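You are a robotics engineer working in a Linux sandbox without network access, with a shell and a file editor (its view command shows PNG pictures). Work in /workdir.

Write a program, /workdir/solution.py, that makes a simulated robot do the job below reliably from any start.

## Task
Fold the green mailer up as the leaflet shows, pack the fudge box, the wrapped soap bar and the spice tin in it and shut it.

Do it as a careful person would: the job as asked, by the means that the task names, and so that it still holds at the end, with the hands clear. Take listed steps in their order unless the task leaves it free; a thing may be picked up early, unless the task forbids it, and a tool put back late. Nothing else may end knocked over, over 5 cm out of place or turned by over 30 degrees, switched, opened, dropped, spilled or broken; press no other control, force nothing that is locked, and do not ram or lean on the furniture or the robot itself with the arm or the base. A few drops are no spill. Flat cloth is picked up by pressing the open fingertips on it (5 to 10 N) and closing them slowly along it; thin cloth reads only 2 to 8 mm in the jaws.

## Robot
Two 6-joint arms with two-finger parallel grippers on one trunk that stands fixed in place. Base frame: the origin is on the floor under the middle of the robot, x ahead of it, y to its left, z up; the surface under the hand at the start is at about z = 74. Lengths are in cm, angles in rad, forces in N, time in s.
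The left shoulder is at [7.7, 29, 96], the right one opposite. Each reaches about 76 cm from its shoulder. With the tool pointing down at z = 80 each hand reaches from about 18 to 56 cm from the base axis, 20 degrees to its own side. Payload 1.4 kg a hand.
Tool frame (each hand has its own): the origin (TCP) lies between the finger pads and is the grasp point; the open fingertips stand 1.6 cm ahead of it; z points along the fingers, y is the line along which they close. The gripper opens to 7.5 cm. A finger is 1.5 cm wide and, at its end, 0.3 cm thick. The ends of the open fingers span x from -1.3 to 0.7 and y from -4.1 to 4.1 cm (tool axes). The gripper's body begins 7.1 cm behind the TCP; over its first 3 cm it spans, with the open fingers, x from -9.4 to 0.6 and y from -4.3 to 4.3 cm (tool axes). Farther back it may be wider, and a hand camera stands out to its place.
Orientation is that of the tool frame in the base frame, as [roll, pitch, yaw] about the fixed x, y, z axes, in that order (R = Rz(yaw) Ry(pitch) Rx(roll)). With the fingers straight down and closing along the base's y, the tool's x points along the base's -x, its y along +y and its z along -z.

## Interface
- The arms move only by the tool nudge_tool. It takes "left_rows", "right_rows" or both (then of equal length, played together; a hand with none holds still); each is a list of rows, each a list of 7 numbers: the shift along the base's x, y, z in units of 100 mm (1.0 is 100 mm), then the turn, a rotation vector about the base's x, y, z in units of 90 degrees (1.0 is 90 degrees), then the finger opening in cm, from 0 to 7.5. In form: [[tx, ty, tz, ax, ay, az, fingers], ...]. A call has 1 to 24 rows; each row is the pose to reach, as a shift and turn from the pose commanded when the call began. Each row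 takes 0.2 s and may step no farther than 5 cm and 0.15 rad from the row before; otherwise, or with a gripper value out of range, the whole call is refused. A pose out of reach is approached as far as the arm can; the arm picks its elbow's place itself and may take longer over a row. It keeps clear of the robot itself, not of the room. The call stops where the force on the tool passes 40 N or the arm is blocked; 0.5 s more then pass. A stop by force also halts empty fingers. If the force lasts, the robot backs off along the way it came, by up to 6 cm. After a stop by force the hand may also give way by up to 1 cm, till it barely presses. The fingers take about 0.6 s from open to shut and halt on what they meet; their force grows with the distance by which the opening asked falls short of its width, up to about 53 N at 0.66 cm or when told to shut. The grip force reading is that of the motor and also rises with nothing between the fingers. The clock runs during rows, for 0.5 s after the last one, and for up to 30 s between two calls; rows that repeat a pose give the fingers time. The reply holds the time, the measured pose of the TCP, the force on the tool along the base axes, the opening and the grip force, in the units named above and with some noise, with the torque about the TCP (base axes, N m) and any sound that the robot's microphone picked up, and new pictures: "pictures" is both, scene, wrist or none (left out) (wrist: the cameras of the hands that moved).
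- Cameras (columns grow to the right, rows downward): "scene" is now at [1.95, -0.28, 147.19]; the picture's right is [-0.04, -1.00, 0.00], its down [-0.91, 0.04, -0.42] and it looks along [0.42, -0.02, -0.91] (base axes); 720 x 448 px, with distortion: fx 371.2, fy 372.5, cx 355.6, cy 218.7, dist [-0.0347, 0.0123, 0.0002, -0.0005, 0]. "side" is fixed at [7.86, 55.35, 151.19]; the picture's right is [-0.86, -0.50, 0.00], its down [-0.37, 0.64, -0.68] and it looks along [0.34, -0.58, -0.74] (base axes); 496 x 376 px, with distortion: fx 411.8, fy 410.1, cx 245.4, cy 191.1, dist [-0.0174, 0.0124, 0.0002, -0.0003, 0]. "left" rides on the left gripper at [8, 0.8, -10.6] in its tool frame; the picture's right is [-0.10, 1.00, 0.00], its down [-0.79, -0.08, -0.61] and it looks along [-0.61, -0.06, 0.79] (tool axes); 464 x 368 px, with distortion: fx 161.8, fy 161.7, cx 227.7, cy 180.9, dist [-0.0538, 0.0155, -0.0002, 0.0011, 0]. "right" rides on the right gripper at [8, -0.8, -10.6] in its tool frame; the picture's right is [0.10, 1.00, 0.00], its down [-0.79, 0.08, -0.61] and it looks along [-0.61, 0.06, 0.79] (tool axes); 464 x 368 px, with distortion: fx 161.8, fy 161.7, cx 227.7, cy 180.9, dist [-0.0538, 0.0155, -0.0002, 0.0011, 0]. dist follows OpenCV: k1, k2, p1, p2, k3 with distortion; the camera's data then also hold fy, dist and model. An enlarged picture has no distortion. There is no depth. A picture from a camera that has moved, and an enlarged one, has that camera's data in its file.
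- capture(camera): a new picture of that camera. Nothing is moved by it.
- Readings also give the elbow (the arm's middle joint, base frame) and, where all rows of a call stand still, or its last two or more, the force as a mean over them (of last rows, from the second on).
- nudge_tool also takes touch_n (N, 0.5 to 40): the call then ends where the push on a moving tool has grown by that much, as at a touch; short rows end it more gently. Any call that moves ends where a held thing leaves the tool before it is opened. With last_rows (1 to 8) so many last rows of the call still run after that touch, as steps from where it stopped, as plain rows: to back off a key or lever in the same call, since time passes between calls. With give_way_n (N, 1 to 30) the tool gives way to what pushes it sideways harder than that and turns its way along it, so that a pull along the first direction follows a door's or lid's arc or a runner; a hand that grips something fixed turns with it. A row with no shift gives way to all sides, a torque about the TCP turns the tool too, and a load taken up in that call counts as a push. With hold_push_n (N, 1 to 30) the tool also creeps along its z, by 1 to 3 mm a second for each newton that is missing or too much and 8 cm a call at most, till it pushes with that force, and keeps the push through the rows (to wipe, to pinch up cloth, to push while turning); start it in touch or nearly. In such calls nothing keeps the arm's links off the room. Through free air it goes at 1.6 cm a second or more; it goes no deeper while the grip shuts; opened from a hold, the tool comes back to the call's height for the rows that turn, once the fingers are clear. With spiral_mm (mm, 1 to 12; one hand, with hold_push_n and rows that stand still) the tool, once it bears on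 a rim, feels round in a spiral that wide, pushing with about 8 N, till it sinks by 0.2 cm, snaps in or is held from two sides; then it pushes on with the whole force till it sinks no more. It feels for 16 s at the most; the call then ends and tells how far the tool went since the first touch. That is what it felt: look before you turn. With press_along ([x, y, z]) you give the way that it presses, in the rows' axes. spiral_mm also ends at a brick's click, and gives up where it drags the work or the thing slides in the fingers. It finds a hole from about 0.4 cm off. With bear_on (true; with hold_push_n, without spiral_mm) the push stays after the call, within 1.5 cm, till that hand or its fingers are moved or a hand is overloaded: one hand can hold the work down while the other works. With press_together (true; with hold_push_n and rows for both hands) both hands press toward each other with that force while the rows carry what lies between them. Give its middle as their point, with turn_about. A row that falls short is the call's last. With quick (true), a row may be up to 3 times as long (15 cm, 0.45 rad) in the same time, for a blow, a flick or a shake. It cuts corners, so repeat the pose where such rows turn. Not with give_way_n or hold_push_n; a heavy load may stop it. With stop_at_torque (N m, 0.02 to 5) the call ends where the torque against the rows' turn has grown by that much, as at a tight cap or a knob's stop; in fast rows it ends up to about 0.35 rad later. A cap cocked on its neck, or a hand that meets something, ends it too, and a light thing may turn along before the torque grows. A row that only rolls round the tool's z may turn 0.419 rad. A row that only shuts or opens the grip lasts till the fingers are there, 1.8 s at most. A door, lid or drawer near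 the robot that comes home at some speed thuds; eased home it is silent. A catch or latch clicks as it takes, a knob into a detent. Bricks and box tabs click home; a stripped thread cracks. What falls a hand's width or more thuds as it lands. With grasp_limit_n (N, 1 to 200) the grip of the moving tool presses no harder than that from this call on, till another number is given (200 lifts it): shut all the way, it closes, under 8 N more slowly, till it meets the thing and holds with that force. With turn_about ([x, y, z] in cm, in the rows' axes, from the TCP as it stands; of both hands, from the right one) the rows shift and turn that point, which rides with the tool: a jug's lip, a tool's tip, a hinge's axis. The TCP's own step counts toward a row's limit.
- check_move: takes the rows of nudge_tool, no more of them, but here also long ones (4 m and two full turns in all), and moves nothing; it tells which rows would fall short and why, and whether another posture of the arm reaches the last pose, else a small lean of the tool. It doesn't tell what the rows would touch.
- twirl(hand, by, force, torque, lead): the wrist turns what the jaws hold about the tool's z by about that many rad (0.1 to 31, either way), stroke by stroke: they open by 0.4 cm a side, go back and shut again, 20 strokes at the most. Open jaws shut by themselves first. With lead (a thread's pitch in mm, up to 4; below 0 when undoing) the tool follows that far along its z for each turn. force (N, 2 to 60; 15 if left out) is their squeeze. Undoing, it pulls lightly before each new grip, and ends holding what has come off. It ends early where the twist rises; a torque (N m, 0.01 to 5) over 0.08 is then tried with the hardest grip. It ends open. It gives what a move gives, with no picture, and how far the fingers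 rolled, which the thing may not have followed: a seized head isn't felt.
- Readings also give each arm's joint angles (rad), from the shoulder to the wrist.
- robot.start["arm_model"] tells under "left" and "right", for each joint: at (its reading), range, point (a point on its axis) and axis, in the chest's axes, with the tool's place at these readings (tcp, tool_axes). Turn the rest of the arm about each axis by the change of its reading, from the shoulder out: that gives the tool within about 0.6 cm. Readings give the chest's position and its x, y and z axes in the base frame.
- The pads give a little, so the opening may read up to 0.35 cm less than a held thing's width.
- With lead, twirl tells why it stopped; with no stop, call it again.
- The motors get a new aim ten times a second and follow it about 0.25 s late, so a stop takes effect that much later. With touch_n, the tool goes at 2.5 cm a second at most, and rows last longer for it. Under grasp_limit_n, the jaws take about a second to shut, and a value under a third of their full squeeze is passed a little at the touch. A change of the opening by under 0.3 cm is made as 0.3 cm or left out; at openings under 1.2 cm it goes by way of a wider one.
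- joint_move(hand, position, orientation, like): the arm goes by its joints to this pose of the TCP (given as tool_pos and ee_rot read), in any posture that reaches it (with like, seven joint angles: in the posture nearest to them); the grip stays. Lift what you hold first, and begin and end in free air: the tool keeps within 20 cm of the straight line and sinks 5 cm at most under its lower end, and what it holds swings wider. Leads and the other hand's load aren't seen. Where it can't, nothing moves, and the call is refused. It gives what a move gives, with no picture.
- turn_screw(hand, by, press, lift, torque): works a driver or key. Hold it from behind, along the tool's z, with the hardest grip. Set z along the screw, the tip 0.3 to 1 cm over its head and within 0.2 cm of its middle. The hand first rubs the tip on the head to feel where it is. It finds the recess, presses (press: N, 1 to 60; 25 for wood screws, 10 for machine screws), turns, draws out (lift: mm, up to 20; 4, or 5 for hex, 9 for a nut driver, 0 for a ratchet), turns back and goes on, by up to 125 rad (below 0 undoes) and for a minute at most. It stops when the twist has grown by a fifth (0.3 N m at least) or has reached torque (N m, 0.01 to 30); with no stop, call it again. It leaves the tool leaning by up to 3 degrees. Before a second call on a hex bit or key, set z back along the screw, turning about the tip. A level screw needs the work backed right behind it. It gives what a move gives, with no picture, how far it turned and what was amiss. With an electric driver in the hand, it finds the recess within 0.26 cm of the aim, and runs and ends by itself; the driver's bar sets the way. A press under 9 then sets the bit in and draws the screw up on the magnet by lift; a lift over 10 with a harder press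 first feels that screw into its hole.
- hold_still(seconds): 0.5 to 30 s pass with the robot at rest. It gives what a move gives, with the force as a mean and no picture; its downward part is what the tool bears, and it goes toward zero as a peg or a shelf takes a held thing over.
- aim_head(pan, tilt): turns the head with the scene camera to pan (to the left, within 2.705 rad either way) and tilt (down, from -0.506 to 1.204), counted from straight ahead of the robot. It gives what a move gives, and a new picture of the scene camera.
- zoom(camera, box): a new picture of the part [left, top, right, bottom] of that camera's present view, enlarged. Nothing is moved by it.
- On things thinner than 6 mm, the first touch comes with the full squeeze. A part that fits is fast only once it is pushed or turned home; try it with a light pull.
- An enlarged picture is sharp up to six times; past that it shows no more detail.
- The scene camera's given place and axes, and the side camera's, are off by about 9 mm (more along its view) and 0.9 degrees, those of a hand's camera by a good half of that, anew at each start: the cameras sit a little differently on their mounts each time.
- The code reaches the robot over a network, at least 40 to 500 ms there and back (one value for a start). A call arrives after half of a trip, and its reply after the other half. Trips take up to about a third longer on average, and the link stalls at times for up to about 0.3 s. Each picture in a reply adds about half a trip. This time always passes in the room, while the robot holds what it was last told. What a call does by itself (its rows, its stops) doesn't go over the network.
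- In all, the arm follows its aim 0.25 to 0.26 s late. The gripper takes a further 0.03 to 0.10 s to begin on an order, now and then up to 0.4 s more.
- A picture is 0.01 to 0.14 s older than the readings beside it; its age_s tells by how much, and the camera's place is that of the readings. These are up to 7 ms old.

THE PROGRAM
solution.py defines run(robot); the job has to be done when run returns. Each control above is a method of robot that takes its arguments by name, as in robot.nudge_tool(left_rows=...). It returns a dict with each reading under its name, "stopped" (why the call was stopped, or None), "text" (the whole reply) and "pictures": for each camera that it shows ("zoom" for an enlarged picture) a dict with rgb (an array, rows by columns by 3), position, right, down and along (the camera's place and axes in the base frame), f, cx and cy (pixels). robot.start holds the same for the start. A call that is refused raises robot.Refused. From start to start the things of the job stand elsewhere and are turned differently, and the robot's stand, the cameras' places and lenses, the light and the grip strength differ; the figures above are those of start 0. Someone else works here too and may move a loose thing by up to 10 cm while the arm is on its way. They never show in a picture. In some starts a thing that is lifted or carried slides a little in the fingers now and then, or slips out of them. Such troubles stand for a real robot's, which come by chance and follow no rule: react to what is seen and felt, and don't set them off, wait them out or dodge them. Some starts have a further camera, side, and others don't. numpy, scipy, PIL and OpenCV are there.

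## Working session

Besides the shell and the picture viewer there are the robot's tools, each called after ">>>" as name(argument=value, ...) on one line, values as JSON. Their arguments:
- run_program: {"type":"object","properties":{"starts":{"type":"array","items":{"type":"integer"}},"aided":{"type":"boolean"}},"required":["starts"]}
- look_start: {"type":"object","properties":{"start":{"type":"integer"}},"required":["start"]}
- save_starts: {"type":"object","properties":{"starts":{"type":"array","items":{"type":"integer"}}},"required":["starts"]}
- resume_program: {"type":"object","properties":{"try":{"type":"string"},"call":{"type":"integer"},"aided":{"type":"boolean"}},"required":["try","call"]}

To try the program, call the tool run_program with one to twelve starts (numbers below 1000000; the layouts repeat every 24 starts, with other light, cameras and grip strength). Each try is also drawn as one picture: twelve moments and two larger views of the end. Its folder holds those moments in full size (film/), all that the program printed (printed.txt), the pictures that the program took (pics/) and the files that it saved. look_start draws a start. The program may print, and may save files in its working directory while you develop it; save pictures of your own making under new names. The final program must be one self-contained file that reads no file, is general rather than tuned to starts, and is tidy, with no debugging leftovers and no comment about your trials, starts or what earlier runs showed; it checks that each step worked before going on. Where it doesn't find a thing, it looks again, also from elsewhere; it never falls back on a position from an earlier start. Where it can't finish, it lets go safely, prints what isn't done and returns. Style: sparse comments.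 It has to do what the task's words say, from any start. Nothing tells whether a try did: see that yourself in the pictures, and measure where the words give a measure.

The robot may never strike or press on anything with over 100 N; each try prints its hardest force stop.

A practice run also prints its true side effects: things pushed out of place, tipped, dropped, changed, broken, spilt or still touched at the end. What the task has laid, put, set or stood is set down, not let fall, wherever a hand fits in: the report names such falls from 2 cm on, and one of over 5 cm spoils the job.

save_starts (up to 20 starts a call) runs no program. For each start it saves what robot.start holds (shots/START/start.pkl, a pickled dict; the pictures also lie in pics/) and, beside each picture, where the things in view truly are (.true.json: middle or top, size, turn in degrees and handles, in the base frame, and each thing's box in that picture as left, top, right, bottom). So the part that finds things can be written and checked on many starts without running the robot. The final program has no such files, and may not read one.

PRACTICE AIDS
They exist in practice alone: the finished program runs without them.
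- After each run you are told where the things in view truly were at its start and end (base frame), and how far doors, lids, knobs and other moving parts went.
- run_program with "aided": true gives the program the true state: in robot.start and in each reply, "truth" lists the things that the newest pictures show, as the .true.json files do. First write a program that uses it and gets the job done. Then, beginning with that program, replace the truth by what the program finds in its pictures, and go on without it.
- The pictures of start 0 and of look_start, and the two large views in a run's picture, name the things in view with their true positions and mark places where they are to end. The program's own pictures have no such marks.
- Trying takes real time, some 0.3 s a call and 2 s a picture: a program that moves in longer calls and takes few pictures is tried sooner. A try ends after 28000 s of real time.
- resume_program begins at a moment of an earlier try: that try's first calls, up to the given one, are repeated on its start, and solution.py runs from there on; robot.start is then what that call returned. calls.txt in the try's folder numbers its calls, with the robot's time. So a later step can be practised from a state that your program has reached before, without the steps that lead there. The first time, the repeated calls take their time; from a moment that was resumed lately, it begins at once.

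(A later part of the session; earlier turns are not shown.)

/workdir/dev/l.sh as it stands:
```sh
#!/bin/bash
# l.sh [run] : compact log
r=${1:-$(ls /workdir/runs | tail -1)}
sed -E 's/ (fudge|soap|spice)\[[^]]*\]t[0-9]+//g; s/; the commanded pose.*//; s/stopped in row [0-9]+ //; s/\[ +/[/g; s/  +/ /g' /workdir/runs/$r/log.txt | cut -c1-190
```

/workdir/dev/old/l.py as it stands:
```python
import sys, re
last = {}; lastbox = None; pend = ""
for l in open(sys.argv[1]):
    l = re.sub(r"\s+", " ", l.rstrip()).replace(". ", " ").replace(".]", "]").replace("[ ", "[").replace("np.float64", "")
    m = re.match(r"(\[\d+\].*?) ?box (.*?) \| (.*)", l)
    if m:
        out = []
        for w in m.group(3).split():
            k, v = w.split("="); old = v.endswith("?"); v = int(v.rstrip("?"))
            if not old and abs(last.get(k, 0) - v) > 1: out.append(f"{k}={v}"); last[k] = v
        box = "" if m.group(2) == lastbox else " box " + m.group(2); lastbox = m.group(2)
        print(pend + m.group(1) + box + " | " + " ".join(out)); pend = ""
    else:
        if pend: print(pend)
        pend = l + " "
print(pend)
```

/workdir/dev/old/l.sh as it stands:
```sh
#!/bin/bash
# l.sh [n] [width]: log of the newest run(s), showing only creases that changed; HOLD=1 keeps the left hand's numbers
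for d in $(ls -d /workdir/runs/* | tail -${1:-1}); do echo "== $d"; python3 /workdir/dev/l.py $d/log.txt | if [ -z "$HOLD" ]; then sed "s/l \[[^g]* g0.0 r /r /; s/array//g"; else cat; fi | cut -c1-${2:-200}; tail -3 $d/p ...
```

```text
truly, at the end (base frame, cm): green mailer middle [41.4, -0.8, 74.1], turned -93.0 degrees; fudge box middle [40.8, -6.3, 75.3], turned -1.0 degrees; green mailer inside top [41.8, -0.8, 74.3], turned -93.0 degrees; wrapped soap bar middle [40.8, 4.2, 75.3], turned 0.0 degrees; spice tin middle [41.1, -0.7, 75.3], turned 178.0 degrees; green mailer right wall top middle [41.0, -10.3, 80.3], turned to 90.4 degrees (shut 90.0, open 0.0); green mailer right front ear middle [37.8, -10.2, 77.1], turned to 89.5 degrees (shut 90.0, open 0.0); green mailer left wall top middle [41.8, 8.7, 80.3], turned to 81.9 degrees (shut 90.0, open 0.0); green mailer right outer wall middle [41.0, -10.7, 77.2], turned to 89.6 degrees (shut 90.0, open 0.0); green mailer left front ear middle [38.7, 8.8, 77.1], turned to 89.5 degrees (shut 90.0, open 0.0); green mailer right inner wall middle [41.0, -10.0, 77.2], turned to 88.9 degrees (shut 90.0, open 0.0); green mailer right lid wing middle [41.1, -9.6, 77.8], turned to 89.0 degrees (shut 90.0, open 0.0); green mailer left outer wall middle [41.9, 9.0, 77.2], turned to 89.6 degrees (shut 90.0, open 0.0); green mailer right back ear middle [44.1, -10.5, 77.0], turned to 89.5 degrees (shut 90.0, open 0.0); green mailer left inner wall middle [41.8, 8.3, 77.3], turned to 97.3 degrees (shut 90.0, open 0.0); green mailer left lid wing middle [41.9, 7.9, 77.8], turned to 89.0 degrees (shut 90.0, open 0.0)
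truly, parts that move: green mailer right front ear turns from 90 (shut) to 0 (open) degrees: -0 at the start, -77 to 172 on the way, 89.5 at the end; green mailer front wall turns from 90 (shut) to 0 (open) degrees: 0 at the start, 0 to 160.9 on the way, 89.2 at the end; green mailer right outer wall turns from 90 (shut) to 0 (open) degrees: -0 at the start, -3.3 to 99.1 on the way, 89.6 at the end; green mailer left front ear turns from 90 (shut) to 0 (open) degrees: -0 at the start, -77 to 172 on the way, 89.5 at the end; green mailer right wall top turns from 90 (shut) to 0 (open) degrees: 0 at the start, -2 to 95 on the way, 90.4 at the end; green mailer right inner wall turns from 90 (shut) to 0 (open) degrees: 0 at the start, 0 to 134.5 on the way, 88.9 at the end; green mailer left outer wall turns from 90 (shut) to 0 (open) degrees: -0 at the start, -5.7 to 93 on the way, 89.6 at the end; green mailer right back ear turns from 90 (shut) to 0 (open) degrees: 0 at the start, -24.9 to 163.5 on the way, 89.5 at the end
FINISHED
steps 1 2 3 4 5 6 7 8 9 11 12 13 14 15 16 18 19 20 21 t 1023

start 446: the program ran to its end; ended at 1238 s after 511 calls; force stops 0; side effects: none; picture: runs/125_start446/film.png
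truly, at the start (base frame, cm): green mailer middle [30.2, -6.8, 74.1], turned -120.0 degrees; fudge box middle [23.5, -33.7, 75.0], turned -92.0 degrees; green mailer inside top [30.5, -7.0, 74.3], turned -120.0 degrees; wrapped soap bar middle [36.7, -33.8, 75.0], turned -62.0 degrees; spice tin middle [33.6, 32.4, 75.0], turned -53.0 degrees; green mailer right lid wing middle [39.8, -24.9, 74.1], turned to 0.0 degrees (shut 90.0, open 0.0); green mailer right back ear middle [31.6, -21.4, 74.1], turned to 0.0 degrees (shut 90.0, open 0.0); green mailer front wall middle [22.6, -2.5, 74.1], turned to 0.0 degrees (shut 90.0, open 0.0); green mailer right outer wall middle [23.8, -18.0, 74.1], turned to -0.0 degrees (shut 90.0, open 0.0); green mailer right wall top middle [22.1, -20.9, 74.1], turned to 0.0 degrees (shut 90.0, open 0.0); green mailer left front ear middle [28.7, 7.9, 74.1], turned to -0.0 degrees (shut 90.0, open 0.0); green mailer right inner wall middle [20.4, -23.8, 74.1], turned to 0.0 degrees (shut 90.0, open 0.0); green mailer lid middle [45.1, -15.3, 74.1], turned to -0.0 degrees (shut 90.0, open 0.0); green mailer back wall middle [37.7, -11.1, 74.1], turned to -0.0 degrees (shut 90.0, open 0.0); green mailer left outer wall middle [36.6, 4.4, 74.1], turned to -0.0 degrees (shut 90.0, open 0.0); green mailer left wall top middle [38.2, 7.4, 74.1], turned to 0.0 degrees (shut 90.0, open 0.0)
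truly, at the end (base frame, cm): green mailer middle [39.0, -1.3, 74.1], turned -89.0 degrees; fudge box middle [38.6, -6.6, 75.3], turned 4.0 degrees; green mailer inside top [39.4, -1.3, 74.3], turned -89.0 degrees; wrapped soap bar middle [38.7, 3.9, 75.3], turned 5.0 degrees; spice tin middle [38.9, -1.1, 75.3], turned -150.0 degrees; green mailer right wall top middle [39.1, -10.8, 80.3], turned to 89.1 degrees (shut 90.0, open 0.0); green mailer right front ear middle [35.9, -10.8, 77.1], turned to 89.5 degrees (shut 90.0, open 0.0); green mailer right outer wall middle [39.1, -11.1, 77.2], turned to 89.5 degrees (shut 90.0, open 0.0); green mailer left wall top middle [38.8, 8.3, 80.3], turned to 84.4 degrees (shut 90.0, open 0.0); green mailer right inner wall middle [39.1, -10.4, 77.3], turned to 90.2 degrees (shut 90.0, open 0.0); green mailer right lid wing middle [39.2, -10.0, 77.8], turned to 89.0 degrees (shut 90.0, open 0.0); green mailer left front ear middle [35.6, 8.2, 77.1], turned to 89.5 degrees (shut 90.0, open 0.0); green mailer right back ear middle [42.2, -10.7, 77.0], turned to 89.5 degrees (shut 90.0, open 0.0); green mailer left outer wall middle [38.8, 8.6, 77.2], turned to 89.6 degrees (shut 90.0, open 0.0); napkin middle [57.2, -53.3, 76.7], its own corners [[61.1, -53.1, 74.6], [65.0, -59.4, 76.5], [48.7, -66.2, 74.6], [49.4, -41.4, 78.4]], 36% lying open; green mailer left inner wall middle [38.8, 7.9, 77.3], turned to 94.9 degrees (shut 90.0, open 0.0)
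truly, parts that move: green mailer right lid wing turns from 90 (shut) to 0 (open) degrees: 0 at the start, -2.5 to 134.9 on the way, 89 at the end; green mailer right back ear turns from 90 (shut) to 0 (open) degrees: 0 at the start, -24.8 to 164.1 on the way, 89.5 at the end; green mailer front wall turns from 90 (shut) to 0 (open) degrees: 0 at the start, 0 to 161 on the way, 89.1 at the end; green mailer right outer wall turns from 90 (shut) to 0 (open) degrees: -0 at the start, -5 to 98.5 on the way, 89.5 at the end; green mailer right wall top turns from 90 (shut) to 0 (open) degrees: 0 at the start, -2.9 to 94.9 on the way, 89.1 at the end; green mailer left front ear turns from 90 (shut) to 0 (open) degrees: -0 at the start, -77.2 to 172 on the way, 89.5 at the end; green mailer right inner wall turns from 90 (shut) to 0 (open) degrees: 0 at the start, 0 to 138.1 on the way, 90.2 at the end; green mailer lid turns from 90 (shut) to 0 (open) degrees: -0 at the start, -1.5 to 91.2 on the way, 91.2 at the end
pack was stopped: stopped in row 7 (right hand): the held thing left the tool; the commanded pose is now the measured one
FINISHED
steps 1 2 3 4 5 6 7 8 9 11 12 13 14 15 15 16 18 19 20 21 t 1237

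start 447: the program ran to its end; ended at 1073 s after 551 calls; force stops 0; side effects: none; picture: runs/125_start447/film.png
truly, at the start (base frame, cm): green mailer middle [47.5, -6.1, 74.1], turned -122.0 degrees; fudge box middle [38.4, -37.1, 75.0], turned -124.0 degrees; green mailer inside top [47.9, -6.3, 74.3], turned -122.0 degrees; wrapped soap bar middle [54.5, -35.0, 75.0], turned -76.0 degrees; spice tin middle [50.7, 26.0, 75.0], turned -77.0 degrees; green mailer right inner wall middle [37.1, -22.7, 74.1], turned to 0.0 degrees (shut 90.0, open 0.0); green mailer right wall top middle [38.9, -19.9, 74.1], turned to 0.0 degrees (shut 90.0, open 0.0); green mailer right outer wall middle [40.7, -17.0, 74.1], turned to -0.0 degrees (shut 90.0, open 0.0); green mailer front wall middle [40.2, -1.5, 74.1], turned to 0.0 degrees (shut 90.0, open 0.0); green mailer right front ear middle [33.9, -11.7, 74.1], turned to -0.0 degrees (shut 90.0, open 0.0); green mailer right back ear middle [48.4, -20.8, 74.1], turned to 0.0 degrees (shut 90.0, open 0.0); green mailer left front ear middle [46.6, 8.6, 74.1], turned to -0.0 degrees (shut 90.0, open 0.0); green mailer right lid wing middle [56.4, -24.5, 74.1], turned to 0.0 degrees (shut 90.0, open 0.0); green mailer back wall middle [54.9, -10.7, 74.1], turned to -0.0 degrees (shut 90.0, open 0.0); green mailer left outer wall middle [54.4, 4.9, 74.1], turned to -0.0 degrees (shut 90.0, open 0.0); green mailer left wall top middle [56.2, 7.7, 74.1], turned to 0.0 degrees (shut 90.0, open 0.0)
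truly, at the end (base frame, cm): green mailer middle [43.2, -0.3, 74.1], turned -89.0 degrees; fudge box middle [43.0, -5.8, 75.3], turned -179.0 degrees; green mailer inside top [43.6, -0.3, 74.3], turned -89.0 degrees; wrapped soap bar middle [42.3, 4.3, 75.3], turned 7.0 degrees; spice tin middle [42.7, -0.8, 75.3], turned -157.0 degrees; green mailer right wall top middle [43.3, -9.8, 80.2], turned to 93.2 degrees (shut 90.0, open 0.0); green mailer right front ear middle [40.1, -9.9, 77.1], turned to 89.5 degrees (shut 90.0, open 0.0); green mailer left wall top middle [43.0, 9.2, 80.3], turned to 83.9 degrees (shut 90.0, open 0.0); green mailer left front ear middle [39.8, 9.1, 77.1], turned to 89.5 degrees (shut 90.0, open 0.0); green mailer right outer wall middle [43.3, -10.2, 77.2], turned to 89.6 degrees (shut 90.0, open 0.0); green mailer left outer wall middle [43.0, 9.5, 77.2], turned to 89.6 degrees (shut 90.0, open 0.0); green mailer right inner wall middle [43.3, -9.5, 77.2], turned to 86.1 degrees (shut 90.0, open 0.0); green mailer right lid wing middle [43.4, -9.1, 77.8], turned to 89.0 degrees (shut 90.0, open 0.0); green mailer left inner wall middle [43.0, 8.8, 77.3], turned to 95.4 degrees (shut 90.0, open 0.0); green mailer left lid wing middle [43.1, 8.4, 77.8], turned to 89.0 degrees (shut 90.0, open 0.0); green mailer right back ear middle [46.4, -9.8, 77.0], turned to 89.5 degrees (shut 90.0, open 0.0)
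truly, parts that move: green mailer right inner wall turns from 90 (shut) to 0 (open) degrees: 0 at the start, -0.1 to 137.4 on the way, 86.1 at the end; green mailer right wall top turns from 90 (shut) to 0 (open) degrees: 0 at the start, -2 to 95 on the way, 93.2 at the end; green mailer right outer wall turns from 90 (shut) to 0 (open) degrees: -0 at the start, -1.1 to 92 on the way, 89.6 at the end; green mailer front wall turns from 90 (shut) to 0 (open) degrees: 0 at the start, 0 to 160.6 on the way, 89.2 at the end; green mailer right front ear turns from 90 (shut) to 0 (open) degrees: -0 at the start, -75.6 to 172 on the way, 89.5 at the end; green mailer right back ear turns from 90 (shut) to 0 (open) degrees: 0 at the start, -22.6 to 156.1 on the way, 89.5 at the end; green mailer left front ear turns from 90 (shut) to 0 (open) degrees: -0 at the start, -75.6 to 172 on the way, 89.5 at the end; green mailer right lid wing turns from 90 (shut) to 0 (open) degrees: 0 at the start, -2.8 to 143.2 on the way, 89 at the end
pack was stopped: stopped in row 7 (right hand): the held thing left the tool; the commanded pose is now the measured one
FINISHED
steps 1 2 3 4 5 6 7 8 9 11 12 13 14 14 15 16 18 19 20 21 t 1073

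start 449: the program ran to its end; ended at 1067 s after 497 calls; force stops 0; side effects: none; picture: runs/125_start449/film.png
truly, at the start (base frame, cm): green mailer middle [28.9, -4.9, 74.1], turned -82.0 degrees; fudge box middle [28.1, -41.3, 75.0], turned -92.0 degrees; green mailer inside top [29.2, -4.8, 74.3], turned -82.0 degrees; wrapped soap bar middle [37.6, -44.5, 75.0], turned -115.0 degrees; spice tin middle [32.3, 22.3, 75.0], turned -107.0 degrees; green mailer left outer wall middle [27.0, 7.9, 74.1], turned to -0.0 degrees (shut 90.0, open 0.0); green mailer left front ear middle [18.7, 5.8, 74.1], turned to -0.0 degrees (shut 90.0, open 0.0); green mailer left wall top middle [26.5, 11.3, 74.1], turned to 0.0 degrees (shut 90.0, open 0.0); green mailer front wall middle [20.3, -6.1, 74.1], turned to 0.0 degrees (shut 90.0, open 0.0); green mailer left back ear middle [35.6, 8.2, 74.1], turned to 0.0 degrees (shut 90.0, open 0.0); green mailer back wall middle [37.5, -3.6, 74.1], turned to -0.0 degrees (shut 90.0, open 0.0); green mailer left inner wall middle [26.1, 14.5, 74.1], turned to 0.0 degrees (shut 90.0, open 0.0); green mailer right inner wall middle [31.6, -24.3, 74.1], turned to 0.0 degrees (shut 90.0, open 0.0); green mailer right wall top middle [31.2, -21.0, 74.1], turned to 0.0 degrees (shut 90.0, open 0.0); green mailer left lid wing middle [44.4, 8.4, 74.1], turned to 0.0 degrees (shut 90.0, open 0.0); green mailer lid middle [45.9, -2.4, 74.1], turned to -0.0 degrees (shut 90.0, open 0.0)
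truly, at the end (base frame, cm): green mailer middle [41.6, 0.1, 74.1], turned -92.0 degrees; fudge box middle [40.8, -5.4, 75.3], turned -1.0 degrees; green mailer inside top [42.0, 0.1, 74.3], turned -92.0 degrees; wrapped soap bar middle [40.9, 4.9, 75.3], turned -178.0 degrees; spice tin middle [41.5, -0.1, 75.3], turned -176.0 degrees; green mailer right wall top middle [41.3, -9.4, 80.3], turned to 90.3 degrees (shut 90.0, open 0.0); green mailer right front ear middle [38.1, -9.3, 77.1], turned to 89.5 degrees (shut 90.0, open 0.0); green mailer left wall top middle [41.8, 9.6, 80.3], turned to 80.4 degrees (shut 90.0, open 0.0); green mailer right outer wall middle [41.3, -9.8, 77.2], turned to 89.6 degrees (shut 90.0, open 0.0); green mailer left front ear middle [38.7, 9.7, 77.1], turned to 89.5 degrees (shut 90.0, open 0.0); green mailer right inner wall middle [41.3, -9.1, 77.2], turned to 89.1 degrees (shut 90.0, open 0.0); green mailer right lid wing middle [41.4, -8.7, 77.8], turned to 89.0 degrees (shut 90.0, open 0.0); green mailer left outer wall middle [41.9, 9.9, 77.2], turned to 89.6 degrees (shut 90.0, open 0.0); green mailer left inner wall middle [41.8, 9.2, 77.4], turned to 98.8 degrees (shut 90.0, open 0.0); green mailer right back ear middle [44.4, -9.5, 77.0], turned to 89.5 degrees (shut 90.0, open 0.0); green mailer left lid wing middle [41.9, 8.8, 77.8], turned to 89.0 degrees (shut 90.0, open 0.0)
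truly, parts that move: green mailer left outer wall turns from 90 (shut) to 0 (open) degrees: -0 at the start, -7.1 to 91.2 on the way, 89.6 at the end; green mailer left front ear turns from 90 (shut) to 0 (open) degrees: -0 at the start, -77.3 to 172 on the way, 89.5 at the end; green mailer left wall top turns from 90 (shut) to 0 (open) degrees: 0 at the start, -1.2 to 82 on the way, 80.4 at the end; green mailer front wall turns from 90 (shut) to 0 (open) degrees: 0 at the start, 0 to 161 on the way, 89.3 at the end; green mailer left back ear turns from 90 (shut) to 0 (open) degrees: 0 at the start, -22.5 to 161.7 on the way, 89.5 at the end; green mailer back wall turns from 90 (shut) to 0 (open) degrees: -0 at the start, -0 to 147.3 on the way, 91.2 at the end; green mailer left inner wall turns from 90 (shut) to 0 (open) degrees: 0 at the start, 0 to 134.9 on the way, 98.8 at the end; green mailer right inner wall turns from 90 (shut) to 0 (open) degrees: 0 at the start, -0.1 to 133.2 on the way, 89.1 at the end
FINISHED
steps 1 1 2 3 4 5 6 7 8 9 11 12 13 14 15 16 18 19 20 21 t 1067

start 451: the program ran to its end; ended at 1073 s after 549 calls; force stops 0; side effects: none; picture: runs/125_start451/film.png
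truly, at the start (base frame, cm): green mailer middle [33.0, -4.0, 74.1], turned -139.0 degrees; fudge box middle [23.1, -40.1, 75.0], turned -81.0 degrees; green mailer inside top [33.3, -4.3, 74.3], turned -139.0 degrees; wrapped soap bar middle [40.0, -38.9, 75.0], turned -72.0 degrees; spice tin middle [32.2, 24.7, 75.0], turned -75.0 degrees; green mailer right lid wing middle [36.1, -24.2, 74.1], turned to 0.0 degrees (shut 90.0, open 0.0); green mailer right back ear middle [29.6, -18.3, 74.1], turned to 0.0 degrees (shut 90.0, open 0.0); green mailer front wall middle [27.3, 2.6, 74.1], turned to 0.0 degrees (shut 90.0, open 0.0); green mailer right outer wall middle [23.3, -12.4, 74.1], turned to -0.0 degrees (shut 90.0, open 0.0); green mailer right wall top middle [20.7, -14.7, 74.1], turned to 0.0 degrees (shut 90.0, open 0.0); green mailer lid middle [44.3, -17.0, 74.1], turned to -0.0 degrees (shut 90.0, open 0.0); green mailer back wall middle [38.7, -10.6, 74.1], turned to -0.0 degrees (shut 90.0, open 0.0); green mailer right inner wall middle [18.2, -16.8, 74.1], turned to 0.0 degrees (shut 90.0, open 0.0); green mailer left front ear middle [36.4, 10.3, 74.1], turned to -0.0 degrees (shut 90.0, open 0.0); green mailer tuck flap middle [49.7, -23.2, 74.1], turned to -0.0 degrees (shut 90.0, open 0.0); green mailer right front ear middle [18.3, -5.4, 74.1], turned to -0.0 degrees (shut 90.0, open 0.0)
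truly, at the end (base frame, cm): green mailer middle [42.4, -1.3, 74.1], turned -86.0 degrees; fudge box middle [42.4, -6.7, 75.3], turned 7.0 degrees; green mailer inside top [42.8, -1.2, 74.3], turned -86.0 degrees; wrapped soap bar middle [41.6, 3.9, 75.3], turned 6.0 degrees; spice tin middle [41.9, -1.3, 75.3], turned -122.0 degrees; green mailer right wall top middle [43.0, -10.8, 80.3], turned to 87.9 degrees (shut 90.0, open 0.0); green mailer right front ear middle [39.8, -11.0, 77.1], turned to 89.5 degrees (shut 90.0, open 0.0); green mailer right outer wall middle [43.0, -11.1, 77.2], turned to 89.6 degrees (shut 90.0, open 0.0); green mailer left wall top middle [41.8, 8.2, 80.3], turned to 82.5 degrees (shut 90.0, open 0.0); green mailer right inner wall middle [42.9, -10.4, 77.3], turned to 91.5 degrees (shut 90.0, open 0.0); green mailer right lid wing middle [43.0, -10.0, 77.8], turned to 89.0 degrees (shut 90.0, open 0.0); green mailer left front ear middle [38.6, 8.0, 77.1], turned to 89.5 degrees (shut 90.0, open 0.0); green mailer left outer wall middle [41.7, 8.6, 77.2], turned to 89.6 degrees (shut 90.0, open 0.0); green mailer right back ear middle [46.0, -10.6, 77.0], turned to 89.5 degrees (shut 90.0, open 0.0); green mailer left inner wall middle [41.8, 7.9, 77.3], turned to 96.8 degrees (shut 90.0, open 0.0); green mailer left lid wing middle [41.9, 7.5, 77.8], turned to 89.0 degrees (shut 90.0, open 0.0)
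truly, parts that move: green mailer right lid wing turns from 90 (shut) to 0 (open) degrees: 0 at the start, -2.7 to 138.5 on the way, 89 at the end; green mailer right back ear turns from 90 (shut) to 0 (open) degrees: 0 at the start, -22.7 to 156.7 on the way, 89.5 at the end; green mailer front wall turns from 90 (shut) to 0 (open) degrees: 0 at the start, 0 to 160.6 on the way, 89.2 at the end; green mailer right outer wall turns from 90 (shut) to 0 (open) degrees: -0 at the start, -4.3 to 99.3 on the way, 89.6 at the end; green mailer right wall top turns from 90 (shut) to 0 (open) degrees: 0 at the start, -2.3 to 91.5 on the way, 87.9 at the end; green mailer lid turns from 90 (shut) to 0 (open) degrees: -0 at the start, -1.4 to 91.2 on the way, 91.2 at the end; green mailer back wall turns from 90 (shut) to 0 (open) degrees: -0 at the start, -0 to 147.3 on the way, 91.2 at the end; green mailer right inner wall turns from 90 (shut) to 0 (open) degrees: 0 at the start, 0 to 135.2 on the way, 91.5 at the end
pack was stopped: out of reach
pack was stopped: stopped in row 1 (left hand): the held thing left the tool; the commanded pose is now the measured one
FINISHED
steps 1 2 3 4 5 6 7 8 9 11 12 13 14 14 14 15 16 16 18 19 20 21 t 1073

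start 452: the program ran to its end; ended at 1080 s after 493 calls; force stops 0; side effects: none; picture: runs/125_start452/film.png
truly, at the start (base frame, cm): green mailer middle [41.6, -7.9, 74.1], turned -55.0 degrees; fudge box middle [37.5, -38.6, 75.0], turned -89.0 degrees; green mailer inside top [41.9, -7.7, 74.3], turned -55.0 degrees; wrapped soap bar middle [46.9, -34.8, 75.0], turned -103.0 degrees; spice tin middle [43.0, 24.4, 75.0], turned -99.0 degrees; green mailer left front ear middle [27.7, -3.1, 74.1], turned to -0.0 degrees (shut 90.0, open 0.0); green mailer left wall top middle [32.2, 5.4, 74.1], turned to 0.0 degrees (shut 90.0, open 0.0); green mailer left inner wall middle [30.3, 8.1, 74.1], turned to 0.0 degrees (shut 90.0, open 0.0); green mailer left outer wall middle [34.2, 2.6, 74.1], turned to -0.0 degrees (shut 90.0, open 0.0); green mailer right front ear middle [41.5, -22.7, 74.1], turned to -0.0 degrees (shut 90.0, open 0.0); green mailer left back ear middle [41.7, 6.8, 74.1], turned to 0.0 degrees (shut 90.0, open 0.0); green mailer front wall middle [34.5, -12.9, 74.1], turned to 0.0 degrees (shut 90.0, open 0.0); green mailer back wall middle [48.7, -2.9, 74.1], turned to -0.0 degrees (shut 90.0, open 0.0); green mailer right outer wall middle [49.0, -18.5, 74.1], turned to -0.0 degrees (shut 90.0, open 0.0); green mailer right wall top middle [51.0, -21.3, 74.1], turned to 0.0 degrees (shut 90.0, open 0.0); green mailer left lid wing middle [49.4, 11.0, 74.1], turned to 0.0 degrees (shut 90.0, open 0.0)
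truly, at the end (base frame, cm): green mailer middle [43.0, -1.7, 74.1], turned -83.0 degrees; fudge box middle [43.3, -7.0, 75.3], turned 9.0 degrees; green mailer inside top [43.4, -1.7, 74.3], turned -83.0 degrees; wrapped soap bar middle [42.1, 3.2, 75.3], turned -168.0 degrees; spice tin middle [42.7, -1.8, 75.3], turned -161.0 degrees; green mailer right wall top middle [44.1, -11.2, 80.3], turned to 82.5 degrees (shut 90.0, open 0.0); green mailer right front ear middle [40.9, -11.5, 77.1], turned to 89.5 degrees (shut 90.0, open 0.0); green mailer right outer wall middle [44.1, -11.5, 77.2], turned to 89.6 degrees (shut 90.0, open 0.0); green mailer right inner wall middle [44.1, -10.8, 77.3], turned to 96.8 degrees (shut 90.0, open 0.0); green mailer right lid wing middle [44.1, -10.4, 77.8], turned to 89.0 degrees (shut 90.0, open 0.0); green mailer left wall top middle [41.8, 7.7, 80.3], turned to 80.0 degrees (shut 90.0, open 0.0); green mailer left front ear middle [38.7, 7.3, 77.1], turned to 89.5 degrees (shut 90.0, open 0.0); green mailer right back ear middle [47.2, -10.8, 77.0], turned to 89.5 degrees (shut 90.0, open 0.0); green mailer left outer wall middle [41.8, 8.1, 77.2], turned to 89.6 degrees (shut 90.0, open 0.0); green mailer left inner wall middle [41.9, 7.4, 77.4], turned to 99.2 degrees (shut 90.0, open 0.0); green mailer left lid wing middle [42.0, 7.0, 77.8], turned to 89.0 degrees (shut 90.0, open 0.0)
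truly, parts that move: green mailer left front ear turns from 90 (shut) to 0 (open) degrees: -0 at the start, -77.8 to 172 on the way, 89.5 at the end; green mailer left wall top turns from 90 (shut) to 0 (open) degrees: 0 at the start, -2.2 to 82.1 on the way, 80 at the end; green mailer left inner wall turns from 90 (shut) to 0 (open) degrees: 0 at the start, 0 to 137 on the way, 99.2 at the end; green mailer left outer wall turns from 90 (shut) to 0 (open) degrees: -0 at the start, -5.8 to 92.8 on the way, 89.6 at the end; green mailer right front ear turns from 90 (shut) to 0 (open) degrees: -0 at the start, -77.8 to 172 on the way, 89.5 at the end; green mailer left back ear turns from 90 (shut) to 0 (open) degrees: 0 at the start, -23.1 to 165.6 on the way, 89.5 at the end; green mailer front wall turns from 90 (shut) to 0 (open) degrees: 0 at the start, 0 to 161.1 on the way, 89.2 at the end; green mailer back wall turns from 90 (shut) to 0 (open) degrees: -0 at the start, -0 to 147.5 on the way, 91.2 at the end
FINISHED
steps 1 2 3 4 5 6 7 8 9 11 12 13 14 15 16 18 19 20 21 t 1080

start 453: the program ran to its end; ended at 1014 s after 496 calls; force stops 0; side effects: none; picture: runs/125_start453/film.png
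truly, at the start (base frame, cm): green mailer middle [41.3, -2.1, 74.1], turned -58.0 degrees; fudge box middle [38.5, -40.0, 75.0], turned -105.0 degrees; green mailer inside top [41.6, -1.9, 74.3], turned -58.0 degrees; wrapped soap bar middle [48.7, -35.6, 75.0], turned -95.0 degrees; spice tin middle [44.3, 28.2, 75.0], turned -93.0 degrees; green mailer left wall top middle [32.6, 11.7, 74.1], turned to 0.0 degrees (shut 90.0, open 0.0); green mailer left outer wall middle [34.4, 8.8, 74.1], turned to -0.0 degrees (shut 90.0, open 0.0); green mailer left inner wall middle [30.8, 14.5, 74.1], turned to 0.0 degrees (shut 90.0, open 0.0); green mailer left front ear middle [27.6, 3.5, 74.1], turned to -0.0 degrees (shut 90.0, open 0.0); green mailer left back ear middle [42.1, 12.6, 74.1], turned to 0.0 degrees (shut 90.0, open 0.0); green mailer front wall middle [33.9, -6.7, 74.1], turned to 0.0 degrees (shut 90.0, open 0.0); green mailer right front ear middle [40.4, -16.8, 74.1], turned to -0.0 degrees (shut 90.0, open 0.0); green mailer back wall middle [48.6, 2.6, 74.1], turned to -0.0 degrees (shut 90.0, open 0.0); green mailer left lid wing middle [50.0, 16.4, 74.1], turned to 0.0 degrees (shut 90.0, open 0.0); green mailer right outer wall middle [48.2, -13.0, 74.1], turned to -0.0 degrees (shut 90.0, open 0.0); green mailer lid middle [55.8, 7.2, 74.1], turned to -0.0 degrees (shut 90.0, open 0.0)
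truly, at the end (base frame, cm): green mailer middle [41.0, -0.4, 74.1], turned -87.0 degrees; fudge box middle [40.9, -5.8, 75.3], turned 5.0 degrees; green mailer inside top [41.4, -0.4, 74.3], turned -87.0 degrees; wrapped soap bar middle [41.1, 4.5, 75.3], turned 7.0 degrees; spice tin middle [40.8, -0.6, 75.3], turned -172.0 degrees; green mailer right wall top middle [41.5, -9.9, 80.3], turned to 78.4 degrees (shut 90.0, open 0.0); green mailer right front ear middle [38.3, -10.1, 77.1], turned to 89.5 degrees (shut 90.0, open 0.0); green mailer left wall top middle [40.6, 9.1, 80.3], turned to 83.5 degrees (shut 90.0, open 0.0); green mailer left front ear middle [37.4, 8.9, 77.1], turned to 89.5 degrees (shut 90.0, open 0.0); green mailer right outer wall middle [41.5, -10.3, 77.2], turned to 89.7 degrees (shut 90.0, open 0.0); green mailer right inner wall middle [41.4, -9.5, 77.4], turned to 100.8 degrees (shut 90.0, open 0.0); green mailer left outer wall middle [40.6, 9.4, 77.2], turned to 89.6 degrees (shut 90.0, open 0.0); green mailer right lid wing middle [41.5, -9.1, 77.8], turned to 89.0 degrees (shut 90.0, open 0.0); green mailer left inner wall middle [40.6, 8.7, 77.3], turned to 95.8 degrees (shut 90.0, open 0.0); green mailer left lid wing middle [40.7, 8.3, 77.8], turned to 89.0 degrees (shut 90.0, open 0.0); green mailer right back ear middle [44.6, -9.8, 77.0], turned to 89.5 degrees (shut 90.0, open 0.0)
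truly, parts that move: green mailer left wall top turns from 90 (shut) to 0 (open) degrees: 0 at the start, -2.1 to 84.4 on the way, 83.5 at the end; green mailer left outer wall turns from 90 (shut) to 0 (open) degrees: -0 at the start, -5.8 to 91.9 on the way, 89.6 at the end; green mailer left inner wall turns from 90 (shut) to 0 (open) degrees: 0 at the start, -0.1 to 134.7 on the way, 95.8 at the end; green mailer left front ear turns from 90 (shut) to 0 (open) degrees: -0 at the start, -78.2 to 172 on the way, 89.5 at the end; green mailer left back ear turns from 90 (shut) to 0 (open) degrees: 0 at the start, -24.5 to 160.6 on the way, 89.5 at the end; green mailer front wall turns from 90 (shut) to 0 (open) degrees: 0 at the start, 0 to 161.2 on the way, 89.2 at the end; green mailer right front ear turns from 90 (shut) to 0 (open) degrees: -0 at the start, -78.2 to 172 on the way, 89.5 at the end; green mailer back wall turns from 90 (shut) to 0 (open) degrees: -0 at the start, -0 to 148 on the way, 91.2 at the end
FINISHED
steps 1 2 3 4 5 6 7 8 9 11 12 13 14 15 16 18 19 20 21 t 1014
```

```bash
cd /workdir; for s in 435 436 438 441 444 447 449 451 452 453; do echo "--- $s"; dev/l.sh 125_start$s | sed -n '1,/== 2 /p' | grep "^LOOK\|>>\|PRINT" | cut -c1-120; done
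```

```text
--- 435
LOOK[46] (43.2,7.8,-53) s0.98
LOOK[63] (41.4,1.4,-14) s0.98
LOOK[76] (40.9,0.1,-4) s0.98
LOOK[86] (40.7,0.5,-4) s0.98 LT=20 LI=20 RT=20 RI=21
--- 436
LOOK[46] (38.9,12.7,-54) s0.96
LOOK[61] (37.2,6.6,-16) s0.97
LOOK[74] (37.3,5.6,-8) s0.97
LOOK[84] (37.2,6.4,-9) s0.96 LT=20 LI=22 RT=20 RI=15
--- 438
LOOK[46] (28.0,-6.4,20) s0.96
LOOK[61] (30.7,-3.3,4) s0.97
LOOK[71] (30.7,-4.3,5) s0.97 LT=20 LI=14 RT=20 RI=22
--- 441
LOOK[46] (45.4,0.7,-5) s0.98
LOOK[61] (39.7,-0.1,-3) s0.98
LOOK[71] (39.2,-0.1,-3) s0.98 LT=20 LI=21 RT=20 RI=19
--- 444
LOOK[46] (45.9,5.5,-30) s0.86
LOOK[62] (40.8,0.8,-4) s0.89
LOOK[72] (40.7,0.5,-5) s0.89 LT=20 LI=19 RT=20 RI=21
--- 447
LOOK[46] (47.6,-5.9,-31) s0.98
LOOK[62] (44.9,-5.3,-8) s0.09 LO=35 LFE=63 LW=108 RO=80 ERR pose[-1.3 -2.9 23.4] LFE:63/0 RO:80/-0
LOOK[64] (46.1,-2.5,-31) s0.98
LOOK[79] (44.3,-1.3,-25) s0.98
LOOK[93] (40.7,0.7,-8) s0.98
LOOK[103] (40.6,1.7,-8) s0.98 LT=20 LI=21 RT=20 RI=20
--- 449
LOOK[46] (28.9,-5.0,8) s0.98
LOOK[58] (30.0,-5.0,10) s0.97
LOOK[68] (29.9,-4.6,11) s0.98
LOOK[75] (29.4,-1.0,10) s0.98 LT=20 LI=14 RT=20 RI=22
--- 451
LOOK[46] (32.9,-4.0,-48) s0.97
LOOK[60] (32.2,-4.4,-13) s0.98
LOOK[74] (31.4,-4.7,-5) s0.98
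LOOK[84] (31.1,-5.0,-5) s0.98 LT=20 LI=16 RT=20 RI=21
--- 452
LOOK[46] (41.6,-8.0,34) s0.98
LOOK[63] (34.7,-1.3,6) s0.98
LOOK[73] (34.7,-1.8,6) s0.98 LT=20 LI=17 RT=20 RI=21
--- 453
LOOK[46] (41.6,-2.0,32) s0.93
LOOK[61] (38.3,-1.2,7) s0.96
LOOK[71] (38.1,-2.3,8) s0.94 LT=20 LI=17 RT=20 RI=22
```

```bash
cd /workdir; dev/l.sh 125_start453 | sed -n '/== 11 /,/== 14 /p' | cut -c1-190
```

```text
== 11 roll_side ('right',) call 252 t 519
 [253] l[6.4 -5. 8.7] d[0.1 0.1 0.1] g0.0 | 
 [254] l[6.7 -1.1 1.8] d[-0.2 0.4 0.2] g0.0 | 
 [255] l[6.4 -0.2 0.5] d[0.1 0.5 -0.2] g0.0 | 
 [256] l[6.6 -0.4 0.4] d[-0.1 0.7 -0.1] g0.0 F27 | 
LOOK[257] (39.7,0.2,0) s0.91 front=63 back=64 LO=41 LT=16 LI=13 LFE=94 LBE=86 LW=16 RO=41 RT=17 RI=9 RFE=93 RBE=85 ERR front:63/71
 [258] r[21.4 1.7 8.2] d[-0. 0.4 0.4] g4.5 | 
 [259] r[19.3 1.4 5.6] d[-0.1 0.1 0.3] g4.5 | 
 [260] r[7.8 3. 5.8] d[0.7 0.1 -0.3] g4.5 | RO=98 RT=12 RI=79 RFE=116 RBE=106
 [261] l[6.4 -4.7 8.9] d[0.1 -0.1 -0. ] g0.0 | back=63 RI=87 RFE=105 RBE=102
 [262] l[10.2 -6.5 9. ] d[-0.3 -1. 0.1] g4.0 | 
 [263] l[10.2 -4.3 4. ] d[-0.3 0.5 0.5] g4.0 | 
 [264] l[10. -2.7 2.6] d[-0.1 0.2 0.2] g4.0 | LO=38
 [265] l[9.5 -2.5 2.8] d[0.2 0. 0.1] g0.2 | LFE=90 RO=95
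 [266] l[9.7 -1.8 1.1] d[0. 0.4 -0. ] g0.2 | front=92 RO=90 RI=92 RFE=95 RBE=91
 [267] l[9.5 -1.4 1.2] d[0.2 -0. 0. ] g3.0 | box(39.8,0.6,0) front=89 LO=32 RFE=93
 [268] l[9.7 -3.9 8.8] d[0. -0.2 -0. ] g3.0 | 
 [269] l[9.8 1.3 10.2] d[0.1 -0. -0.1] g4.0 | 
 [270] l[10. 2.9 4.3] d[-0.1 0.4 0.2] g4.0 | 
 [271] l[9.8 3.9 2.5] d[0.1 0.2 0.1] g4.0 | 
 [272] l[9.5 4. 2.6] d[0.2 0.1 0. ] g0.2 | LBE=90 LW=14 RT=10
 [273] l[9.7 2.5 1.1] d[0. 0.4 0.3] g0.2 | back=91 lid=-3
LOOK[274] (39.8,0.2,0) s0.89 front=89 back=89 LO=34 LT=16 LI=13 LFE=94 LBE=86 LW=10 RO=88 RT=16 RI=88 RFE=93 RBE=85
 [275] r[7.8 2.3 3.5] d[0.3 0.8 0.7] g4.5 | RI=122
 [276] r[8.2 1.8 1.9] d[-0. 1.3 1.2] g3.8 | RI=137 RFE=90
 >>[277] (right hand): the held thing left the tool
 [278] r[8.7 1.9 1.8] d[0.1 1.2 0.6] g2.4 | RT=29 RI=133
 [279] r[9.2 2.1 1.8] d[0.3 1. 0.6] g1.6 | LW=6 RT=43 RI=128
 >>[280] (right hand): the held thing left the tool
 [281] l[9.5 2.6 1.4] d[0.2 0.3 0.1] g3.0 | box(40.2,0.3,-0) LO=29 LBE=86 RT=48 RI=124
 [282] l[9.6 -2.1 7.7] d[0.1 0. 0.1] g3.0 | LW=12
 [285] r[9.2 3.4 3. ] d[0.2 0.1 -0.2] g1.4 | box(41.6,0.3,-1) base=-8
LOOK[286] (41.6,0.3,-1) s0.66 right front=87 back=91 lid=4 LO=28 LT=16 LI=12 LFE=92 LBE=86 LW=13 ERR base:0/-8
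 [287] r[8.6 4. 3.5] d[1.1 -0.5 -0.7] g1.5 | box(43.2,1.2,2) RT=55
 >>[288] (right hand): the held thing left the tool
 [289] r[9.1 3.8 3.2] d[0.6 -0.4 -0.4] g1.5 | RT=59 RI=120
 [290] r[9.3 3.7 3.1] d[0.4 -0.3 -0.3] g1.6 | 
 [291] r[9.4 3.7 3. ] d[0.3 -0.3 -0.8] g1.6 | 
 [292] r[9.5 3.7 2.9] d[0.3 -0.3 -0.7] g1.7 | RT=64 RI=116
 [293] r[9.5 3.6 2.5] d[0.1 -0.2 -0.2] g1.6 | RT=76 RI=104
 >>[294] heard: click, click
 >>[294] (right hand): the held thing left the tool
 [295] r[9.4 3.5 2.3] d[0.2 -0.1 -0.2] g1.4 | box(43.0,0.9,2) RT=80 RI=100
 [296] r[8.9 3.6 2.3] d[0.6 -0.2 -0.1] g2.2 | box(42.8,1.0,4) RT=83 RI=98
 [297] r[9. 3.5 2. ] d[0.6 -0.1 0.2] g2.2 | 
 [298] r[9.1 3.5 2.8] d[0.3 -0. 0.1] g2.2 | box(42.2,0.4,4) base=-5
 [299] r[9.1 3.3 2.6] d[-0. 0.2 0.1] g2.2 | box(42.1,0.3,2) base=0
 [300] r[9. 3.3 2.6] d[0.1 0.2 0.2] g3.0 | 
 [301] r[9.9 -4.1 7.2] d[-0.4 0.4 0.7] g3.0 | 
 [302] | LO=33
LOOK[305] (42.1,0.1,2) s0.87 right front=89 back=89 LO=30 LT=16 LI=13 LFE=91 LBE=86 LW=15
== 12 push_wing_back ('left',) call 305 t 619
 [306] r[10. -4.1 7.4] d[-0.4 0.4 0.5] g3.5 | 
 [307] r[9.6 2.5 2.2] d[-0. 0.2 0.1] g3.5 | 
 [308] r[9.4 3. 2.5] d[0.2 -0.2 -0.2] g3.5 | 
 [309] r[9.7 2.8 2.4] d[-0.1 -0.1 -0. ] g3.5 | 
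 [310] r[9.6 3. 2.2] d[-0. 0.1 -0.2] g0.8 | 
LOOK[311] (42.4,0.2,2) s0.95 right front=89 back=89 LO=30 LT=16 LI=13 LFE=91 LBE=86 LW=15
 [312] l[13.9 -1.8 13.7] d[-0.3 0.4 0.4] g0.0 | 
 [313] l[12.9 0.6 11.9] d[-0.1 0.4 0.6] g0.0 | 
 [314] l[12.9 1. 12.4] d[-0.1 -0. 0.1] g0.0 | box(42.5,0.3,2) back=88 LW=-3
 [316] r[9.5 2.9 2.3] d[0.1 -0.1 -0.2] g0.8 | 
 [317] r[9.6 2.9 2.4] d[0.1 -0.1 -0.2] g3.0 | 
 [318] r[9.6 -3.6 7.9] d[-0.1 -0.1 0. ] g3.0 | 
LOOK[320] (42.6,0.1,2) s0.85 right front=89 back=88 LO=30 LT=16 LI=14 LFE=90 LBE=85
== 13 roll_side ('left',) call 320 t 655
 [321] r[9.7 -4.1 7.4] d[-0.2 0.4 0.5] g3.5 | 
 [322] r[9.5 2.6 2.3] d[0.1 0.1 0.1] g3.5 | 
 [323] r[9.2 3.1 2.1] d[0.3 0. -0.1] g0.8 | box(42.7,0.6,3)
LOOK[324] (42.8,0.5,3) s0.94 right front=89 back=88 LO=30 LT=16 LI=14 LFE=91 LBE=86
 [325] l[21.4 1.7 8.3] d[0.1 0.4 0.3] g4.5 | 
 [326] l[19.4 1.3 5.4] d[-0.2 0.2 0.4] g4.5 | 
 [327] l[8.1 4.1 7. ] d[0.3 -1. -1.4] g4.5 | box(44.7,-1.6,-3) LO=90 LT=13 LI=52 LBE=90
 [328] r[10.9 3.4 2.1] d[-1. -0.6 -0.1] g0.9 | box(44.3,-1.0,-1) LI=59
 [329] r[10. 2.7 2.2] d[-0.1 0.1 -0.2] g0.8 | box(43.3,-0.1,0) LI=66
LOOK[330] (43.4,-0.2,0) s0.95 right front=89 back=89 LO=89 LT=15 LI=67 LFE=91 LBE=86
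 [331] l[8.1 2.2 3.2] d[0. 0.9 1. ] g4.5 | LI=122
 [332] l[8.4 1.8 1.9] d[-0.2 1.3 1.2] g3.8 | LI=135
 [333] l[9. 1.9 1.8] d[-0.1 1.2 0.6] g2.5 | LT=28
 >>[334] (left hand): the held thing left the tool
 [335] l[9.8 2.2 1.8] d[-0.3 0.9 0.6] g1.3 | box(43.1,0.2,0) LT=51 LI=124
 [336] l[9.7 2.9 2.8] d[-0.3 0.5 0. ] g1.4 | 
LOOK[337] (43.2,0.0,-0) s0.95 left right front=89 back=89
 [338] l[9.6 3.4 2.9] d[0.1 0. -0.1] g1.3 | box(43.3,0.1,-1) LT=58
 [339] l[9.6 3.4 2.7] d[0.1 0. -0.5] g1.3 | 
 [340] l[9.6 3.4 2.6] d[0.1 0.1 -0.4] g1.3 F27 | 
 [341] l[9.8 3.4 2.5] d[-0.1 0.1 -0.3] g1.5 F25 | LT=69 LI=110
 [342] l[10.1 3.2 2.4] d[-0.5 0.2 -0.2] g1.5 | LT=72 LI=107
 [343] l[9.7 3.3 2.4] d[-0.1 0.2 -0.2] g2.2 | 
 [344] l[9.2 3.7 2.9] d[0.2 -0.2 -0.1] g2.2 | LT=61 LI=102
 [345] l[9.5 3.7 2.9] d[-0.1 -0.2 -0.1] g1.4 | LI=113
LOOK[346] (43.3,0.1,-1) s0.95 left right front=89 back=89
 [347] l[9.7 3.5 3. ] d[0.1 -0. -0.1] g1.4 | LI=120
 [348] l[9.7 3.5 2.8] d[0.1 -0.1 -0.5] g1.4 | 
 [349] l[9.7 3.5 2.7] d[0.1 -0. -0.4] g1.4 F28 | 
 [350] l[9.7 3.3 2.4] d[0. 0.2 -0.1] g1.3 F30 | 
 >>[351] heard: click, click
 [351] l[9.7 3.2 2.3] d[-0.1 0.2 -0.1] g1.5 | LT=82 LI=98
 [352] l[9.7 3.3 2.2] d[-0. 0.2 -0. ] g2.2 | 
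 [353] l[9.7 3.2 2.2] d[-0.1 0.2 0. ] g2.2 F24 | LT=84
 [354] l[9.3 3.4 2.8] d[0.1 0. 0.1] g2.2 | LI=95
 [355] l[9.5 3.2 2.6] d[-0.2 0.2 0.2] g2.2 r[8.9 2. 2.3] d[0.3 0.4 -0.2] g0.9 | box(42.6,0.6,-1)
 [356] l[9.4 3.3 2.6] d[-0.1 0.1 0.1] g3.0 r[8.7 1.1 1.8] d[0.5 1.4 0.3] g3.0 | RT=79
 [357] l[9.5 -3.5 8. ] d[0.1 -0.2 -0.1] g3.0 r[9.3 -4.6 7.3] d[0.2 1. 0.6] g3.0 | 
LOOK[361] (42.6,0.5,-1) s0.78 left right front=89 back=89
 filling 0
 filling 0
== 14 pack ('block', 5.4) call 361 t 733
```

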